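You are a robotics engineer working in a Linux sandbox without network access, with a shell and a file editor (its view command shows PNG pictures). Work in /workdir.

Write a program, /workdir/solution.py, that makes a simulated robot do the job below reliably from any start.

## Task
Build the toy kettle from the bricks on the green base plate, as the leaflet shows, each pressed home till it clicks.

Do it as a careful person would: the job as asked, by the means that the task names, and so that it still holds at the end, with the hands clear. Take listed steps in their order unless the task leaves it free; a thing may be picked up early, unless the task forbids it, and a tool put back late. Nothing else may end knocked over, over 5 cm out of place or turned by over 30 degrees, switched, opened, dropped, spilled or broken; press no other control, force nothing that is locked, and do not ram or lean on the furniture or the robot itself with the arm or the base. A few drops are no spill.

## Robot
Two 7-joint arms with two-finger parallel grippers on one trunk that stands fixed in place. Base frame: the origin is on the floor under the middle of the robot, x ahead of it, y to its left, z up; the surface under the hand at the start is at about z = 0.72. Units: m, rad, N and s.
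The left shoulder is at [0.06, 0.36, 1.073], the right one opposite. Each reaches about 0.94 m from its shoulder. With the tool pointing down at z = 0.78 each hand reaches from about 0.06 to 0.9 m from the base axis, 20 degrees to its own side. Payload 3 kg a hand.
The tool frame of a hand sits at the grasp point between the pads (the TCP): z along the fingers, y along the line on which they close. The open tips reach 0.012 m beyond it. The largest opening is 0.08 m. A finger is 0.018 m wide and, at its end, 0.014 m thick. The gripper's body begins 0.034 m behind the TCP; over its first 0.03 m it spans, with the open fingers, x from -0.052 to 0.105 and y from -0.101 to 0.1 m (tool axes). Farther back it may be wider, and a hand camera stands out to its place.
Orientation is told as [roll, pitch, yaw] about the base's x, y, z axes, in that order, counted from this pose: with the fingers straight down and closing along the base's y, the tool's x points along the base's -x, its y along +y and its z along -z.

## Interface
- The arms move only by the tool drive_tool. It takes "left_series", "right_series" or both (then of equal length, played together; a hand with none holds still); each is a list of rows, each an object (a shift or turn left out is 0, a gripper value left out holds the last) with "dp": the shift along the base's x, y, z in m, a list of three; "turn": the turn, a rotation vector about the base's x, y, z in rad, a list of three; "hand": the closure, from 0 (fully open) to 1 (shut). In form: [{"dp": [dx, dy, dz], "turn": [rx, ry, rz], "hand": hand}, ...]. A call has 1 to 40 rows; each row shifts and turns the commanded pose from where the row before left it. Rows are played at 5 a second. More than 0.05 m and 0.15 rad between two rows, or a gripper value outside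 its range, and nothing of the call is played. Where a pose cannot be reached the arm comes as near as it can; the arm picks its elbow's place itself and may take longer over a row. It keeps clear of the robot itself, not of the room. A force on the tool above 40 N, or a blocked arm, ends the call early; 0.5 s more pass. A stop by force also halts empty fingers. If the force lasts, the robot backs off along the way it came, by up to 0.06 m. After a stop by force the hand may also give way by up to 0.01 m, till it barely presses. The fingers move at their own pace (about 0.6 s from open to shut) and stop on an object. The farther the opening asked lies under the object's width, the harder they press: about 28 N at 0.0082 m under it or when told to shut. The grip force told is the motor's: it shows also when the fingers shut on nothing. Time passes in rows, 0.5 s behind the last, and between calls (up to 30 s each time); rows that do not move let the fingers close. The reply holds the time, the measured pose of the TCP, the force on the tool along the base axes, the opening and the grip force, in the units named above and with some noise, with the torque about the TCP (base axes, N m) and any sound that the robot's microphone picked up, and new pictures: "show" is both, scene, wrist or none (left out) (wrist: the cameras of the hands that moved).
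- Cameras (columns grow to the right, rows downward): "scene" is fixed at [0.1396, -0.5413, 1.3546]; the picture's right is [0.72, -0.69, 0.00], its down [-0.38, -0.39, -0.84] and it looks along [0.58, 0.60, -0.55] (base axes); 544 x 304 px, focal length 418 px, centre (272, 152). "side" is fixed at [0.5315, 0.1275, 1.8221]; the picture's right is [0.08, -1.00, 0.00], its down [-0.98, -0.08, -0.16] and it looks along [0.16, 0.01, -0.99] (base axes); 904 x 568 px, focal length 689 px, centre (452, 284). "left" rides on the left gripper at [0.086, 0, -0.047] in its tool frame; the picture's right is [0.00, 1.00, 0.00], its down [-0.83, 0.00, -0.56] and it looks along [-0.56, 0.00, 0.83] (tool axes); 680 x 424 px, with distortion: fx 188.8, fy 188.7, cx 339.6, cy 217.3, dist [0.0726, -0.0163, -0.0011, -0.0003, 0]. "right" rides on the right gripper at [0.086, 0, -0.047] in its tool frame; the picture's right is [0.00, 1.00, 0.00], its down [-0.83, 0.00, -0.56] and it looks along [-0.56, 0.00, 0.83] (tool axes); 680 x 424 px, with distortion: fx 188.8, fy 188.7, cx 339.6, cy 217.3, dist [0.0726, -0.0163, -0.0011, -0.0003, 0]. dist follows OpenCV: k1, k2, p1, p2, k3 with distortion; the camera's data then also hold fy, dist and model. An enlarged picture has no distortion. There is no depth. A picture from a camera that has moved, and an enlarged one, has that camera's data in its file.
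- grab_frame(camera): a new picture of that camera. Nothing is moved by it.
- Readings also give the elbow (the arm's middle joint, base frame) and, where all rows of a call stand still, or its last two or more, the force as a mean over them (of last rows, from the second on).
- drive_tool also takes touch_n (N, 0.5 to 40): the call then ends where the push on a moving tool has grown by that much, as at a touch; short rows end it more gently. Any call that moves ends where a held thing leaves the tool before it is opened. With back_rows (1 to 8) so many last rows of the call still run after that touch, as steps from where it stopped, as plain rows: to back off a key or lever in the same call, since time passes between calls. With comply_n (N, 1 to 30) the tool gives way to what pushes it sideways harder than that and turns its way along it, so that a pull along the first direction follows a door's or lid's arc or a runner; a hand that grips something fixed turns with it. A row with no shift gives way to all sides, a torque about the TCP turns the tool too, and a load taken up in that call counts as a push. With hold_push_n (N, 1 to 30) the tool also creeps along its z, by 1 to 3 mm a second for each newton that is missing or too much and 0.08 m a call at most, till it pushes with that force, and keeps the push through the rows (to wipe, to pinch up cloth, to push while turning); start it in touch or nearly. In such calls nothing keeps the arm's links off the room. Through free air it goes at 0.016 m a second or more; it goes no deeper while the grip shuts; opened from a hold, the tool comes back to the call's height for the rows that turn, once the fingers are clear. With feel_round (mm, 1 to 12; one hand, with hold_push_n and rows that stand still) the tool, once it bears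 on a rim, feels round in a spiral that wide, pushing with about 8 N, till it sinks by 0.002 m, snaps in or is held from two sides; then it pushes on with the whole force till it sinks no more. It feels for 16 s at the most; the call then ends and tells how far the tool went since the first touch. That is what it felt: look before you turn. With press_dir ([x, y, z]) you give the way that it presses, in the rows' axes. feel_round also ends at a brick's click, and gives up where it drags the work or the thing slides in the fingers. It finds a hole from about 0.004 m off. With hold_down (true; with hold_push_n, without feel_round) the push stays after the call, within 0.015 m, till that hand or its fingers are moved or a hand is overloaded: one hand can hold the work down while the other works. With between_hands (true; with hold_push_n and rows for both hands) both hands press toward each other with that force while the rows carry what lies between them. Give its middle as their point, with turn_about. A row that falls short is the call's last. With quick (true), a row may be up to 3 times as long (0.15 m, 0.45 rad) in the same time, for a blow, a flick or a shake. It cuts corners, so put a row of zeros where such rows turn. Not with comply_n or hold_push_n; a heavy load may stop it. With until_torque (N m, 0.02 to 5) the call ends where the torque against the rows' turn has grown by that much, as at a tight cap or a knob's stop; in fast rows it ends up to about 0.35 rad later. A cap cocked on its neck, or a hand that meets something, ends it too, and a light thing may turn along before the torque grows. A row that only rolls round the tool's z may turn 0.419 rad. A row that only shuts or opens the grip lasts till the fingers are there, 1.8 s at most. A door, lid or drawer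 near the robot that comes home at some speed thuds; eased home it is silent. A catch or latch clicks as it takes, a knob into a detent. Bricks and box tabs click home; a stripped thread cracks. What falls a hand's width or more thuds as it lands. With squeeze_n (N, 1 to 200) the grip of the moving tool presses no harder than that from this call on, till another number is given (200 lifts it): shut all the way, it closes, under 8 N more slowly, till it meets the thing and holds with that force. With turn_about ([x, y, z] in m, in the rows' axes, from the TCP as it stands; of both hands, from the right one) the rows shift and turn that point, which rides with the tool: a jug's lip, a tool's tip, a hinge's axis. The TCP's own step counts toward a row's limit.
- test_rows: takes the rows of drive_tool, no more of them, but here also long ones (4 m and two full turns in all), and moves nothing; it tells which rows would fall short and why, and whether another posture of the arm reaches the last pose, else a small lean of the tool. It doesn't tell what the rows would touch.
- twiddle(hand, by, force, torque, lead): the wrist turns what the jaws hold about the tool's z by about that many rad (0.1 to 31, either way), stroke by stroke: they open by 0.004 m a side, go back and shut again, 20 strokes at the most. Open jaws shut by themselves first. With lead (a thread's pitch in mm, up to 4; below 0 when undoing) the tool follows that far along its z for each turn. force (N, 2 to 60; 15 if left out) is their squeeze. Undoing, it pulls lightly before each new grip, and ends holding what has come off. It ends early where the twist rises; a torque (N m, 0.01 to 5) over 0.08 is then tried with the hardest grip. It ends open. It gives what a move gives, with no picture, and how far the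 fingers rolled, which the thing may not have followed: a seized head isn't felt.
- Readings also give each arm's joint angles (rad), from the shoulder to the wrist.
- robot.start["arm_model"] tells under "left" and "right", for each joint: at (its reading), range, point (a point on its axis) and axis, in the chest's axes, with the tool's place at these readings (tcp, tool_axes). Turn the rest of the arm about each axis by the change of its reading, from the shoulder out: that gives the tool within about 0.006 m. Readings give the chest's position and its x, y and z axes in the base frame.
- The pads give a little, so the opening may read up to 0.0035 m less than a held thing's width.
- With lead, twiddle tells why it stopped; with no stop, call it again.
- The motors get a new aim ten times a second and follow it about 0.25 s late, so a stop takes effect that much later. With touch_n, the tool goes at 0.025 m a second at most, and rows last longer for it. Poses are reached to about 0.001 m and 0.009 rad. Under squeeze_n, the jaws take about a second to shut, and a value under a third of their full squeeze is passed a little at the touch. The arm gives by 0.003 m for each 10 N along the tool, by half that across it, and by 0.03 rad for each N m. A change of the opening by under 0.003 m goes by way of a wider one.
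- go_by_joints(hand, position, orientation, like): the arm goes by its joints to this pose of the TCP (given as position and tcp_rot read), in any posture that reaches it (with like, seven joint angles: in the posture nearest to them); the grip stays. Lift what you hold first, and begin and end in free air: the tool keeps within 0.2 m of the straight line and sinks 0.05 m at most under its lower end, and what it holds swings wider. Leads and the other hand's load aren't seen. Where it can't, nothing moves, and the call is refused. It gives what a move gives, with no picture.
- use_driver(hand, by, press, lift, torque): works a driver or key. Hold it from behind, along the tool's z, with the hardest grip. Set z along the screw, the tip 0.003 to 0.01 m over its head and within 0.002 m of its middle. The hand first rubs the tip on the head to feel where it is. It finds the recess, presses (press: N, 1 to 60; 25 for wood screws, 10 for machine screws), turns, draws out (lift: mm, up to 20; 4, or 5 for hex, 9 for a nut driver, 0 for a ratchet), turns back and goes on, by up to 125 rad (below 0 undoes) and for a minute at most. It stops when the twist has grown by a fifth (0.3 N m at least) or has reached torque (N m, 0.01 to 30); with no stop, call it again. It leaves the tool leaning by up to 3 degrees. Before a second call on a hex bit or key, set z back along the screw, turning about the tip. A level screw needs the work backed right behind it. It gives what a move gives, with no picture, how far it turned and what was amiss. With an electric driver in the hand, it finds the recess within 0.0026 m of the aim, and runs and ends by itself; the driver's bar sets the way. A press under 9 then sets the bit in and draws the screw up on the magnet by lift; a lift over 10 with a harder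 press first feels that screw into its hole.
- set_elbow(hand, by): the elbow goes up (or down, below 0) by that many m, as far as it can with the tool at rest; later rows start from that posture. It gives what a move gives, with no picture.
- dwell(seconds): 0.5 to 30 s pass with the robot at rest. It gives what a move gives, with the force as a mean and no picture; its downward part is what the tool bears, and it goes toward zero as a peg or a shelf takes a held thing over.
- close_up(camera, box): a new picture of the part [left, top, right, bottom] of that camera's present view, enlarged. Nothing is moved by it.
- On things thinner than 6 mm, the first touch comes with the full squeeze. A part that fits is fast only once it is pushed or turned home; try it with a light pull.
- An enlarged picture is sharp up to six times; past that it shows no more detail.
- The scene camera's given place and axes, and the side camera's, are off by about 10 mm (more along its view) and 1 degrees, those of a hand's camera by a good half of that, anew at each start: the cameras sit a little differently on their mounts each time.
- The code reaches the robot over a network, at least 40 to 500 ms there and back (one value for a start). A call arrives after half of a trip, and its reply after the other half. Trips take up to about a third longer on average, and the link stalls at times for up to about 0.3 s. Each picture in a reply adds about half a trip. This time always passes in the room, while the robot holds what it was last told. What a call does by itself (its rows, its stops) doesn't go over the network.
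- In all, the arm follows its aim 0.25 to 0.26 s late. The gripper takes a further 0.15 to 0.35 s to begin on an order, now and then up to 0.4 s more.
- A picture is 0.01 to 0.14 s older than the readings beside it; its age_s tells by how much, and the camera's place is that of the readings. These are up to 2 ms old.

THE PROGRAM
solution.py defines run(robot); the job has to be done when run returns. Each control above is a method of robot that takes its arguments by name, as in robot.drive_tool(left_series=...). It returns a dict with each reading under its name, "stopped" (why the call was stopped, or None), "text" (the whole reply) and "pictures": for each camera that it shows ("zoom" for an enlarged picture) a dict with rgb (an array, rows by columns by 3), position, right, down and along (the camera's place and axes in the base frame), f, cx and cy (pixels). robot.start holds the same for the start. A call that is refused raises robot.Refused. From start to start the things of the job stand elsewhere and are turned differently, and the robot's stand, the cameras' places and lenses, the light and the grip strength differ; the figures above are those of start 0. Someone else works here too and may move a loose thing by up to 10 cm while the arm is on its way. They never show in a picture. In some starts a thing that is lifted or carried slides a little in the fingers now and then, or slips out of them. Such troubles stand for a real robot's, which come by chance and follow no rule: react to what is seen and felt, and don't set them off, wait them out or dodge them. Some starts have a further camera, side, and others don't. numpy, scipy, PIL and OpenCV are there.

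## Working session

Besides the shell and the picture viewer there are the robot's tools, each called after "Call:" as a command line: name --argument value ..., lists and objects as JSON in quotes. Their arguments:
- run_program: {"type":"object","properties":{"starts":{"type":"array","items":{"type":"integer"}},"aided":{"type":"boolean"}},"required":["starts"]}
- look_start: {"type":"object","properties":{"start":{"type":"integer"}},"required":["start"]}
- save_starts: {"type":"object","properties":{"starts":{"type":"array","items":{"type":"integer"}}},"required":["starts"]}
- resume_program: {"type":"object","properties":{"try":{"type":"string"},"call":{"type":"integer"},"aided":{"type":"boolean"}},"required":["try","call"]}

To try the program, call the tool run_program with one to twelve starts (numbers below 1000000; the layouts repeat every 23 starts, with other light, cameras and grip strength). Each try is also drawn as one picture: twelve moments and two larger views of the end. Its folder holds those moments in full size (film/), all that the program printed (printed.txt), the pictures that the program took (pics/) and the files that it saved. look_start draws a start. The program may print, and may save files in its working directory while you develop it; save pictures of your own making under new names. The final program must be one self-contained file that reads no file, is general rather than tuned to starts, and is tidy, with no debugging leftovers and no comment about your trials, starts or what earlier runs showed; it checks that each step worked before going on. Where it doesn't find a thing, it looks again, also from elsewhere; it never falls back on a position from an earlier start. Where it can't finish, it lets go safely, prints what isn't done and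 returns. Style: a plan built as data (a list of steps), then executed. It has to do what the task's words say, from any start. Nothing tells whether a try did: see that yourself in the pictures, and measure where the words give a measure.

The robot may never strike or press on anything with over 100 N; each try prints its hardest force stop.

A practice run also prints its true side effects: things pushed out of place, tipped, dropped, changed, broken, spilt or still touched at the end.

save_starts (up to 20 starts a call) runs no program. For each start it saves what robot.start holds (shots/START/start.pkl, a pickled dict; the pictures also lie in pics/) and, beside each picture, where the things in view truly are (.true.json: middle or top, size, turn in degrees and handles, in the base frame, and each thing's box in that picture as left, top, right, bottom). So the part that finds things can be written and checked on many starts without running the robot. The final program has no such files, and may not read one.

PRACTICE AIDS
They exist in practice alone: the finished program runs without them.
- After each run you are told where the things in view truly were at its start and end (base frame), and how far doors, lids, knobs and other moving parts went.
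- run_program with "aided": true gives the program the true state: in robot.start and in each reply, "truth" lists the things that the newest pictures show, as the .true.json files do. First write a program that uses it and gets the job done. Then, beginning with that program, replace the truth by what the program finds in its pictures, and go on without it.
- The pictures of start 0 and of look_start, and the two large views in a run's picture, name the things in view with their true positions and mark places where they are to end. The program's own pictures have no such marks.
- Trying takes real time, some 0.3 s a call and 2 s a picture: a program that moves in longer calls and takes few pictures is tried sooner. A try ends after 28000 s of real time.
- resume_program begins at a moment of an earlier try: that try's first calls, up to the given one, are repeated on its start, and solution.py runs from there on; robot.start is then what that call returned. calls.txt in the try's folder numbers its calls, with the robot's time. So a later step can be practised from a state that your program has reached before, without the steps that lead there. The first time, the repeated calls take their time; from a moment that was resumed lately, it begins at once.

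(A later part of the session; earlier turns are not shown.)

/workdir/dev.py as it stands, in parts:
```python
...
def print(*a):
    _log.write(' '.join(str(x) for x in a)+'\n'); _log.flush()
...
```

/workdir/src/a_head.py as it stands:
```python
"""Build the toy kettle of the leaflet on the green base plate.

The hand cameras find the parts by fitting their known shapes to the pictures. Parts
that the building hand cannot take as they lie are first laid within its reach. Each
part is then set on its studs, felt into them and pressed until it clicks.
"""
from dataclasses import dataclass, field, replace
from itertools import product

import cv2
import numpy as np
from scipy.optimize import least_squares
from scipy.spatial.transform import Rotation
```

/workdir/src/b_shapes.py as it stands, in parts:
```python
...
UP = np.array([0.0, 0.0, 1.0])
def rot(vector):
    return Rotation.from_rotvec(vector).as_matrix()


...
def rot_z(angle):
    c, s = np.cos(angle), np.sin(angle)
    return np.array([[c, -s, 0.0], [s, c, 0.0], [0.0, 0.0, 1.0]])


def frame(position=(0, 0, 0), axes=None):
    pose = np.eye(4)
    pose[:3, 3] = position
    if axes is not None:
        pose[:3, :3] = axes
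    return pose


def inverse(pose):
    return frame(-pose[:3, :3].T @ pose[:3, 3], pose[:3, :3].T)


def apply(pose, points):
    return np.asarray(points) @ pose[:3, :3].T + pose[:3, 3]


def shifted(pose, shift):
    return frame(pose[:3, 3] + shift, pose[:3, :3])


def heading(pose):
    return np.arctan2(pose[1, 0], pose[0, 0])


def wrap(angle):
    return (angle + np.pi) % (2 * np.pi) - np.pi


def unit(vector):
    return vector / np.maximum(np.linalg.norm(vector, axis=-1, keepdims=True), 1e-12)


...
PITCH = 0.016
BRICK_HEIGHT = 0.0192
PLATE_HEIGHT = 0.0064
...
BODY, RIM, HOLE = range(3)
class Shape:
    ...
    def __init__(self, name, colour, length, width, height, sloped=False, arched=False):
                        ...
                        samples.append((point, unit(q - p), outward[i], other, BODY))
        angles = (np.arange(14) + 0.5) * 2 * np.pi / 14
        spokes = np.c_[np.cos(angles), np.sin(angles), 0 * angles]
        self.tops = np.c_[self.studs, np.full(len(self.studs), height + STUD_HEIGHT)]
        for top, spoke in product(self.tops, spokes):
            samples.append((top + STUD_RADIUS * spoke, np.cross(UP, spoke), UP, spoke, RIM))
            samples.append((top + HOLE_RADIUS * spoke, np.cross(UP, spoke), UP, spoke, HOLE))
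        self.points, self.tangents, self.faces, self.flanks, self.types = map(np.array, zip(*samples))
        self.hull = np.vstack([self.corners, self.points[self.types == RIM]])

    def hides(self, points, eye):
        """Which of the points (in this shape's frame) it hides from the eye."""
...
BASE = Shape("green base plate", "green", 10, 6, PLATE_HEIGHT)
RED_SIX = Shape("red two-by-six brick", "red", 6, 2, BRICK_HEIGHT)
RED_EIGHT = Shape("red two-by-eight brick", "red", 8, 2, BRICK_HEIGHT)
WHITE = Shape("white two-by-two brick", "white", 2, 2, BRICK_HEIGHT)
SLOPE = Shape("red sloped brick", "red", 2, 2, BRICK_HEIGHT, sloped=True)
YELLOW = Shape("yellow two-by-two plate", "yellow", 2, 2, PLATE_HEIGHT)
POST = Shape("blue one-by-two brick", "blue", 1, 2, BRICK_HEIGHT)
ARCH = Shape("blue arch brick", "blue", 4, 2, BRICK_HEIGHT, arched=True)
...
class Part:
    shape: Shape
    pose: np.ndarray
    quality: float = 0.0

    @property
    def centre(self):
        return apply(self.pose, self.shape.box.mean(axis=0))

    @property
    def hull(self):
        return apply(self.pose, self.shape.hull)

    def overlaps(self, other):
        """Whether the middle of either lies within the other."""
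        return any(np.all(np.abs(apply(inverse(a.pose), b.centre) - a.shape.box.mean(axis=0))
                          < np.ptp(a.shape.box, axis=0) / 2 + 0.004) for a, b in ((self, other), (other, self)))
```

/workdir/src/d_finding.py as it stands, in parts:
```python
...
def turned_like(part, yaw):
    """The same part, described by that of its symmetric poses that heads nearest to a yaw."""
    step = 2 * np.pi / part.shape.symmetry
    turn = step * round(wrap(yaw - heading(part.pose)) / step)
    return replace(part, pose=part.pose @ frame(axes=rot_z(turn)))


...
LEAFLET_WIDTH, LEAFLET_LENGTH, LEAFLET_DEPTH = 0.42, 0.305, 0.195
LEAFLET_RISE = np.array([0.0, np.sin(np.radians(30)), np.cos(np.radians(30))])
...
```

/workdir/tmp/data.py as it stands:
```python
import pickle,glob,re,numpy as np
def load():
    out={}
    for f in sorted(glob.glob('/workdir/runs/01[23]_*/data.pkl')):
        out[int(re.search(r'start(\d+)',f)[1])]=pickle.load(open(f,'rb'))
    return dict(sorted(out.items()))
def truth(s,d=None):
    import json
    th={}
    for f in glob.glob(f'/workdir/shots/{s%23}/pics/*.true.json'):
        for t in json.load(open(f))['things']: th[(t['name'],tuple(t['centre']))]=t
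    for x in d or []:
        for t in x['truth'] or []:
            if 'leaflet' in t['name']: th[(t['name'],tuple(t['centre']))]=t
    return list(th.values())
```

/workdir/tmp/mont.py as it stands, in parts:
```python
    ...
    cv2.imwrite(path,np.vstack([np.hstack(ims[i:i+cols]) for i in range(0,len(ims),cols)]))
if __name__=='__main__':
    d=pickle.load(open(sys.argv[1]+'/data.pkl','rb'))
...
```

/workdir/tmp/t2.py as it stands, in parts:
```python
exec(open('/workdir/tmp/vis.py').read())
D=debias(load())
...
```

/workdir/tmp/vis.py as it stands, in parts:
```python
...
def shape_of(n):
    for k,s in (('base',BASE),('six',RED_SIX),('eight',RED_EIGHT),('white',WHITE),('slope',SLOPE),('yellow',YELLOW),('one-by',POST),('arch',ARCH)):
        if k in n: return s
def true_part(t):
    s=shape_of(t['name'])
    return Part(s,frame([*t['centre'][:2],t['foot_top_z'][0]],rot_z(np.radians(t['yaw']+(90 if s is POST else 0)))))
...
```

```bash
cd /workdir
python - <<'E'
s=open('/workdir/src/b_shapes.py').read()
s=s.replace('''        self.hull = np.vstack([self.corners, self.points[self.types == RIM]])
''','''        self.hull = np.vstack([self.corners, self.points[self.types == RIM]])
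        self.skin = np.vstack([self.corners, self.points[self.types == BODY][::2], self.points[self.types == RIM][::3]])
''')
s=s.replace('''    def overlaps(self, other):''','''    @property
    def skin(self):
        return apply(self.pose, self.shape.skin)

    def overlaps(self, other):''')
s+='''
@dataclass(frozen=True)
class Brick:
    """A part's place in the model. Columns count along the base plate towards the spout."""
    shape: Shape
    column: int
    layer: int
    turned: bool = False
    tips: float = 0.003     # how far the fingertips stay over its underside
    grip: float = 0.0       # where along its length it is pressed

    def on(self, plate):
        x = self.column * PITCH + self.shape.half[0] - BASE.half[0]
        z = PLATE_HEIGHT + self.layer * BRICK_HEIGHT
        return Part(self.shape, plate @ frame([x, 0, z], rot_z(np.pi * self.turned)))


KETTLE = [
    Brick(RED_SIX, column=1, layer=0, tips=0.007),
    Brick(RED_EIGHT, column=1, layer=1, grip=-PITCH),
    Brick(WHITE, column=3, layer=2),
    Brick(SLOPE, column=1, layer=2, turned=True),
    Brick(SLOPE, column=5, layer=2),
    Brick(YELLOW, column=3, layer=3, tips=0.0013),
    Brick(SLOPE, column=7, layer=2, turned=True),
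    Brick(POST, column=2, layer=3, tips=0.008),
    Brick(POST, column=5, layer=3, tips=0.008),
    Brick(YELLOW, column=8, layer=3, tips=0.0013, grip=-0.007),
    Brick(ARCH, column=2, layer=4),
]


'''
open('/workdir/src/b_shapes.py','w').write(s)
E
cat > src/e_planning.py <<'E'
# ---------------------------------------------------------------------------- the gripper and its reach

DOWN = np.diag([-1.0, 1.0, -1.0])
TIP, PAD, FINGER, WIDEST = 0.0124, 0.0092, 0.015, 0.08
FLANGE, WRIST_OFFSET, ARM_LENGTH = 0.207, 0.088, 0.719
ROLL_MIDDLE, ROLL_RANGE = np.radians(-45), np.radians(152)
HAND_BOXES = [((-0.020, -0.102, -0.046), (0.020, 0.102, -0.034)),
              ((-0.031, -0.104, -0.100), (0.031, 0.104, -0.044)),
              ((-0.054, -0.030, -0.095), (0.000, 0.030, -0.044)),
              ((0.000, -0.018, -0.095), (0.112, 0.018, -0.038)),
              ((-0.055, -0.055, -0.300), (0.055, 0.055, -0.095))]


def tool_pose(position, yaw, pitch=0.0, roll=0.0):
    """The camera looks along the yaw; a pitch points the fingers back, under the camera."""
    return frame(position, rot_z(yaw) @ rot([0, pitch, 0]) @ rot([roll, 0, 0]) @ DOWN)


def finger_boxes(opening):
    inner = opening / 2
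    boxes = np.array([((-PAD, inner, -0.008), (PAD, inner + FINGER, TIP)),
                      ((-0.010, inner, -0.016), (0.010, inner + 0.020, -0.008)),
                      ((-0.011, inner, -0.034), (0.011, inner + 0.026, -0.016))])
    return np.vstack([boxes, np.sort(boxes * [1, -1, 1], axis=1)])


def box_gap(pose, boxes, points):
    """The least distance, up to 0.05 m, between some points and boxes given by two corners."""
    local = apply(inverse(pose), points)
    local = local[np.all((local > boxes.min(axis=(0, 1)) - 0.05) & (local < boxes.max(axis=(0, 1)) + 0.05), axis=1)]
    outside = np.maximum(np.maximum(boxes[:, 0] - local[:, None], local[:, None] - boxes[:, 1]), 0)
    return np.sqrt(np.min(np.sum(outside ** 2, axis=2), initial=0.05 ** 2))


def gripper_gap(tool, opening, points):
    return box_gap(tool, np.vstack([finger_boxes(opening), HAND_BOXES]), points)


def lowest(pose, boxes):
    up = pose[2, :3]
    return pose[2, 3] + np.minimum(boxes[:, 0] * up, boxes[:, 1] * up).sum(axis=1).min()


def swing_and_yaw(tool):
    axis = np.cross(-UP, tool[:3, 2])
    swing = unit(axis) * np.arcsin(min(np.linalg.norm(axis), 1.0))
    return swing, heading(rot(-swing) @ tool[:3, :3] @ DOWN)


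@dataclass(eq=False)
class Arm:
    side: str
    shoulder: np.ndarray

    @property
    def sign(self):
        return 1 if self.side == "left" else -1

    def outward(self, point):
        return unit((point - self.shoulder) * [1, 1, 0])

    def posture(self, tool):
        """The reach that is left over at a pose, and the wrist's roll from the middle of its range."""
        fingers = tool[:3, 2]
        flange = tool[:3, 3] - FLANGE * fingers - self.shoulder
        across = flange - flange @ fingers * fingers
        spare = ARM_LENGTH - np.hypot(flange @ fingers, np.linalg.norm(across) - WRIST_OFFSET)
        roll = np.arctan2(across @ tool[:3, 1], across @ tool[:3, 0]) + np.pi
        return spare, wrap(self.sign * roll - ROLL_MIDDLE)

    def reaches(self, tool, spare=0.006):
        left_over, roll = self.posture(tool)
        return left_over > spare and abs(roll) < ROLL_RANGE

    def between(self, start, goal, stride, turn):
        """Poses on the straight way to a goal, turning the way round that the wrist allows."""
        (swing, yaw), (goal_swing, goal_yaw) = swing_and_yaw(start), swing_and_yaw(goal)
        first, last = self.outward(start[:3, 3]), self.outward(goal[:3, 3])
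        rolled = self.sign * (self.posture(goal)[1] - self.posture(start)[1]) + np.arcsin(np.cross(first, last)[2])
        spin = rolled + wrap(goal_yaw - yaw - rolled)
        shift = goal[:3, 3] - start[:3, 3]
        count = max(np.linalg.norm(shift) / stride, (abs(spin) + np.linalg.norm(goal_swing - swing)) / turn)
        shares = np.linspace(0, 1, max(int(np.ceil(count - 1e-6)), 1) + 1)[1:]
        return [frame(start[:3, 3] + s * shift, rot(swing + s * (goal_swing - swing)) @ rot_z(yaw + s * spin) @ DOWN)
                for s in shares]


# ---------------------------------------------------------------------------- planning

SIDE_ROOM = 0.005
BUILDING_SPARE = 0.012
EASY_SPARE = 0.028


@dataclass(frozen=True, eq=False)
class Grip:
    """A way to take a part: the tool's pose in the part's frame before and after the fingers close."""
    before: np.ndarray
    after: np.ndarray
    width: float
    opening: float
    cost: float = 0.0


def leaflet_points(pose, above=0.0):
    """Points on the leaflet's sheet and on the sides of its stand."""
    across, up = np.linspace(-0.5, 0.5, 43) * LEAFLET_WIDTH, np.arange(above, LEAFLET_LENGTH + 0.005, 0.01)
    sheet = [[x, 0, 0] + v * LEAFLET_RISE for x, v in product(across, up)]
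    sides = [[x, y, v * LEAFLET_RISE[2]] for x, v in product(across[[0, -1]], up)
             for y in np.arange(v * LEAFLET_RISE[1], LEAFLET_DEPTH, 0.012)]
    return apply(pose, np.vstack([sheet, sides]))


@cache
def carrying_grips(shape):
    """The ways to take a part only to lay it elsewhere, the plainest first."""
    grips = []
    long = shape.half[0] > 2 * PITCH
    for quarter in range(4):
        along, width = shape.half[quarter % 2], 2 * shape.half[1 - quarter % 2]
        room = max(along - 0.006 - 0.006 * long, 0.0)
        slides = np.linspace(-room, room, 7 if long else 3 if room > 0.005 else 1)
        skews = (0,) if long else (0, -15, 15, -28, 28)
        for slide, pitch, skew, roll in product(slides, (0, -12, 12, 20, 28, 36, 44), skews, (0, -10, 10, -18, 18)):
            tilts = np.radians([pitch, roll])
            extent = 2 * (width / 2 * np.cos(np.radians(skew)) + along * abs(np.sin(np.radians(skew))))
            opening = extent + shape.height * abs(np.sin(tilts[1])) + 2 * SIDE_ROOM
            if opening > WIDEST or (roll and skew):
                continue
            poses = []
            for yaw, side in ((quarter * np.pi / 2 + np.radians(skew), tilts[1]), (quarter * np.pi / 2, 0.0)):
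                pose = tool_pose(rot_z(yaw) @ [slide, 0, 0], yaw, tilts[0], side)
                low = shape is YELLOW or (shape.sloped and quarter % 2) or roll
                poses.append(shifted(pose, UP * ((0.0015 if low else 0.003) - lowest(pose, finger_boxes(opening)))))
            cost = (abs(pitch) / 12 + abs(skew) / 9 + abs(roll) / 3 + abs(slide) / max(along, 0.01) * 1.5
                    + 2 * (shape.sloped and quarter % 2))
            if not (roll and shape.height < 0.01):
                grips.append(Grip(*poses, width, opening, cost))
    return sorted(grips, key=lambda grip: grip.cost)


@dataclass
class Table:
    """What is known of the table, and the plans that follow from it."""
    builder: Arm
    helper: Arm
    level: float = 0.72
    edge: float = None
    plate: np.ndarray = None
    leaflet: np.ndarray = None
    fixed: np.ndarray = field(default_factory=lambda: np.zeros((0, 3)))
    loose: list = field(default_factory=list)
    built: list = field(default_factory=list)

    @property
    def wanted(self):
        return [brick for brick in KETTLE if brick not in self.built]

    def model(self, bricks=None, plate=None):
        plate = self.plate if plate is None else plate
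        return [Part(BASE, plate), *(brick.on(plate) for brick in (self.built if bricks is None else bricks))]

    def obstacles(self, without=None, model=None):
        model = model or (self.model() if self.plate is not None else [])
        return np.vstack([self.fixed, *(part.skin for part in self.loose + model if part is not without)])

    def free(self, arm, tool, opening, obstacles, gap=0.003):
        return (arm.reaches(tool) and lowest(tool, np.array(HAND_BOXES)) > self.level + 0.008
                and gripper_gap(tool, opening, obstacles) > gap)

    def working_place(self):
        """Where the plate has to lie for the building hand to reach all that is still to be set."""
        def spare(plate):
            tools = (brick.on(plate).pose @ tool_pose([brick.grip, 0, brick.tips + TIP], 0) for brick in self.wanted)
            return min((self.builder.posture(tool)[0] for tool in tools), default=1.0)

        place = self.plate
        if spare(place) < BUILDING_SPARE + 0.004:
            while spare(place) < EASY_SPARE + 0.004 * len(self.wanted) ** 0.5:
                place = shifted(place, -0.004 * self.builder.outward(place[:3, 3]))
        return place

    def plate_way(self):
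        """The plate at some places between where it lies and where it is needed."""
        shift = self.working_place()[:3, 3] - self.plate[:3, 3]
        shares = np.linspace(0, 1, int(np.linalg.norm(shift) / 0.015) + 2) if shift.any() else ()
        return [Part(BASE, shifted(self.plate, share * shift)) for share in shares]

    def building_grips(self, brick, plate):
        """The grips with which a brick can be set in its place."""
        place, shape = brick.on(plate).pose, brick.shape
        width = 2 * shape.half[1]
        slides = (0, -PITCH, PITCH) if shape.half[0] > 2 * PITCH else (0,)
        for slide, flipped in product(slides, (False, True)):
            tool = tool_pose([brick.grip + slide, 0, brick.tips + TIP], np.pi * (brick.turned != flipped))
            if self.builder.reaches(place @ tool):
                yield Grip(tool, tool, width, width + 2 * SIDE_ROOM, flipped + 2 * bool(slide))

    def direct_pick(self, brick, parts, plate, gap=0.003):
        """The best (part, grip) by which the building hand takes one of these parts for a brick."""
        model = self.model([b for b in KETTLE if b in self.built or KETTLE.index(b) < KETTLE.index(brick)], plate)
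        options = []
        for part in (part for part in parts if part.shape is brick.shape):
            obstacles = self.obstacles(part, model)
            for grip, turn in product(self.building_grips(brick, plate), range(part.shape.symmetry)):
                tool = frame(axes=rot_z(2 * np.pi * turn / part.shape.symmetry)) @ grip.before
                if self.free(self.builder, part.pose @ tool, grip.opening, obstacles, gap):
                    roll = self.builder.posture(part.pose @ tool)[1]
                    options.append((grip.cost + 0.1 * abs(roll), part, replace(grip, before=tool)))
        return min(options, key=lambda option: option[0])[1:] if options else None

    def awkward(self):
        """The (part, brick) pairs whose part has to be laid elsewhere before it can be used."""
        plate, way = self.working_place(), self.plate_way()
        unused, unserved = list(self.loose), []
        for brick in self.wanted:
            clear = [part for part in unused if footprint_gap(part, way) > 0.008]
            pick = self.direct_pick(brick, clear, plate, 0.003 if brick is self.wanted[0] else 0.0045)
            if pick:
                unused.remove(pick[0])
            else:
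                unserved.append(brick)
        pairs = []
        for part in sorted(unused, key=lambda part: part.pose[0, 3]):
            brick = next((brick for brick in unserved if brick.shape is part.shape), None)
            if brick:
                unserved.remove(brick)
                pairs.append((part, brick))
        return pairs

    def places_for(self, part):
        """Free poses on the table for a part, the nearest and roomiest first."""
        others = [other for other in self.loose if other is not part] + [Part(BASE, self.plate), *self.plate_way()]
        points = np.vstack([self.fixed[self.fixed[:, 2] < self.level + 0.03], *(other.skin for other in others)])
        nearest = cKDTree(points[:, :2])
        spots = np.array(list(product(self.edge + np.arange(0.024, 0.24, 0.012), np.arange(-0.3, 0.53, 0.015))))
        outline = part.shape.skin[part.shape.skin[:, 2] == 0][::2]
        places = []
        for yaw in np.arange(0, 2 * np.pi, np.radians(22.5)):
            rims = spots[:, None] + (outline @ rot_z(yaw).T)[:, :2]
            gaps = nearest.query(rims, distance_upper_bound=0.045)[0].min(axis=1)
            fits = (gaps > 0.012) & (rims[..., 0].min(axis=1) > self.edge + 0.006)
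            costs = (np.linalg.norm(spots - part.pose[:2, 3], axis=1) + 0.02 * abs(wrap(yaw - heading(part.pose)))
                     + 8 * np.maximum(0.032 - gaps, 0) + np.maximum(self.edge + 0.025 - rims[..., 0].min(axis=1), 0) * 4)
            places += [(cost, spot, yaw) for cost, spot in zip(costs[fits], spots[fits])]
        for _, spot, yaw in sorted(places, key=lambda place: place[0]):
            yield frame([*spot, self.level], rot_z(yaw))

    def relay(self, part, brick):
        """(arm, grip, place) to lay a part where it serves for a brick, or at least nearer to that."""
        obstacles = self.obstacles(part)
        takes = []
        for arm in (self.builder, self.helper):
            grips = (grip for grip in carrying_grips(part.shape)
                     if self.free(arm, part.pose @ grip.before, grip.opening, obstacles))
            takes += [(arm, grip) for grip in islice(grips, 3)]
        takes.sort(key=lambda take: take[1].cost + 0.5 * (take[0] is self.helper))
        takes = [take for take in takes if take[1].cost < takes[0][1].cost + 2.6]
        plate = self.working_place()
        plain = [grip for grip in carrying_grips(part.shape) if grip.cost == 0]
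        handy = any(arm is self.builder and grip.cost == 0 for arm, grip in takes)
        halfway = None
        for place in self.places_for(part) if takes else ():
            if self.builder.posture(place @ plain[0].before)[0] < 0.02:
                continue
            for arm, grip in takes:
                tool = place @ grip.after
                if (arm.reaches(tool, 0.015) and tool[:3, 2] @ arm.outward(tool[:3, 3]) > -0.05
                        and self.free(arm, tool, grip.width + 2 * SIDE_ROOM, obstacles, 0.008)):
                    laid = Part(part.shape, place)
                    after = replace(self, loose=[laid if other is part else other for other in self.loose])
                    if after.direct_pick(brick, [laid], plate, 0.0048 if part.shape.sloped else 0.005):
                        return arm, grip, place
                    if not (halfway or handy) and any(
                            self.free(self.builder, place @ way.before, way.opening, obstacles, 0.008) for way in plain):
                        halfway = arm, grip, place
                    break
        return halfway


def footprint_gap(part, others):
    """How far a part on the table stays from the ground that others cover."""
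    return min((box_gap(other.pose, other.shape.box[None], part.skin) for other in others), default=1.0)


E
python - <<'E'
s=open('/workdir/src/a_head.py').read()
s=s.replace("from itertools import product","from functools import cache\nfrom itertools import islice, product").replace("from scipy.spatial.transform","from scipy.spatial import cKDTree\nfrom scipy.spatial.transform")
open('/workdir/src/a_head.py','w').write(s)
E
cat > tmp/t6.py <<'E'
exec(open('/workdir/tmp/vis.py').read())
D=load()
def table(s):
    tr=truth(s,D.get(s)); T=[true_part(t) for t in tr if 'leaflet' not in t['name'] and shape_of(t['name'])]
    t=Table(Arm('left',np.array([.06,.36,1.073])),Arm('right',np.array([.06,-.36,1.073])),edge=0.58)
    t.plate=turned_like([p for p in T if p.shape is BASE][0],-np.pi/2).pose; t.loose=[p for p in T if p.shape is not BASE]
    l=[x for x in tr if 'leaflet' in x['name']]
    L=frame([*l[0]['centre'][:2],0.72],rot_z(np.radians(l[0]['yaw'])))@frame([0,-.0995,0]) if l else frame([.93,.05,.72],rot_z(-np.pi/2))
    t.leaflet=L; t.fixed=leaflet_points(L); return t
def gdesc(g):
    sw,y=swing_and_yaw(g.before); return f"c{g.cost:.1f}" if g.cost else ''
if __name__=='__main__':
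  for s in [int(a) for a in sys.argv[1:]] or range(23):
    t=table(s); t0=time.time(); msg=[]
    for b in KETTLE:
        for _ in range(14):
            plan=next(((p,r) for p,br in t.awkward() for r in [t.relay(p,br)] if r),None)
            if not plan: break
            p,(arm,g,place)=plan
            msg.append(f"{arm.side[0].upper()}:{p.shape.name.split()[0][0]}{p.shape.name.split()[1][-5:]}{gdesc(g)}"); p.pose=place
        w=t.working_place(); d=np.linalg.norm(w-t.plate)
        if d>0: msg.append(f'drag{d*1e3:.0f}'+('!!' if min(footprint_gap(p,t.plate_way()) for p in t.loose)<0.004 else '')); t.plate=w
        pk=t.direct_pick(b,t.loose,t.plate)
        if not pk: msg.append('FAIL '+b.shape.name); break
        t.loose.remove(pk[0]); t.built.append(b); msg.append('.' if pk[1].cost==0 else '*')
    print(s,f'{time.time()-t0:.0f}s',' '.join(msg).replace('. ','.'))
E
python tmp/t6.py
```

```text
0 2s R:barch R:yy-two R:ry-six L:rlopedc1.0 R:wy-twoc1.0 ...........
1 1s R:ry-six R:yy-two R:wy-two R:barchc3.9 L:rlopedc5.0 ...........
2 2s L:barch R:wy-two R:ry-sixc3.3 L:rlopedc2.7 L:rlopedc7.6 drag52 ...........
3 2s R:ry-six R:barch L:rloped R:wy-twoc1.0 L:rlopedc2.7 L:rlopedc3.7 drag68 ...........
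4 2s R:ry-six L:by-twoc0.3 R:wy-two R:barchc3.0 L:rlopedc3.7 L:rlopedc5.3 ...........
5 1s R:ry-six R:wy-twoc0.9 L:rlopedc1.0 L:rlopedc6.7 drag68 ...........
6 2s L:by-two L:rlopedc0.9 R:wy-two R:ry-six L:rlopedc3.0 L:rlopedc4.3 drag72 ...........
7 1s R:barch R:ry-six R:wy-twoc1.0 L:rlopedc0.9 ...........
8 2s L:barch R:ry-sixc0.4 L:rloped L:rloped R:wy-twoc3.9 L:rlopedc6.0 drag52 ...........
9 1s R:yy-two L:yy-two R:barch R:ry-six R:wy-two drag32 ...........
10 1s R:ry-six R:wy-two L:rlopedc0.9 L:rlopedc3.0 drag76 ...........
11 2s R:yy-two R:barch R:ry-six R:wy-twoc1.7 L:rlopedc5.7 drag52 ...........
12 2s R:ry-six R:yy-two L:barch L:rloped R:wy-twoc1.0 L:barch L:reightc6.0 drag60 ...........
13 1s R:barch R:ry-sixc0.7 R:wy-twoc4.7 L:rlopedc3.7 ...........
14 1s R:ry-six R:barch R:wy-two L:rlopedc3.0 ...........
15 1s R:barch R:ry-six L:rlopedc2.7 R:wy-twoc3.7 L:rlopedc5.0 drag32 ...........
16 1s R:ry-six R:barch R:wy-twoc1.0 L:rlopedc2.3 ...........
17 2s R:ry-six L:by-two R:barch R:wy-two L:rlopedc3.3 drag32 ...........
18 1s R:yy-two R:wy-two R:ry-six L:rlopedc1.9 L:rlopedc5.3 ...........
19 1s R:ry-six R:barch R:wy-twoc2.3 L:rlopedc5.9 drag52 ...........
20 2s L:barch R:yy-two R:wy-two R:ry-six L:rlopedc3.6 L:rlopedc7.6 drag36 ...........
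21 2s L:rlopedc0.9 R:barch R:ry-six L:rlopedc2.7 R:wy-twoc1.7 drag32 ...........
22 1s R:yy-two R:barch R:ry-six L:rlopedc0.9 R:wy-twoc1.7 L:rlopedc11.0 ...........
```

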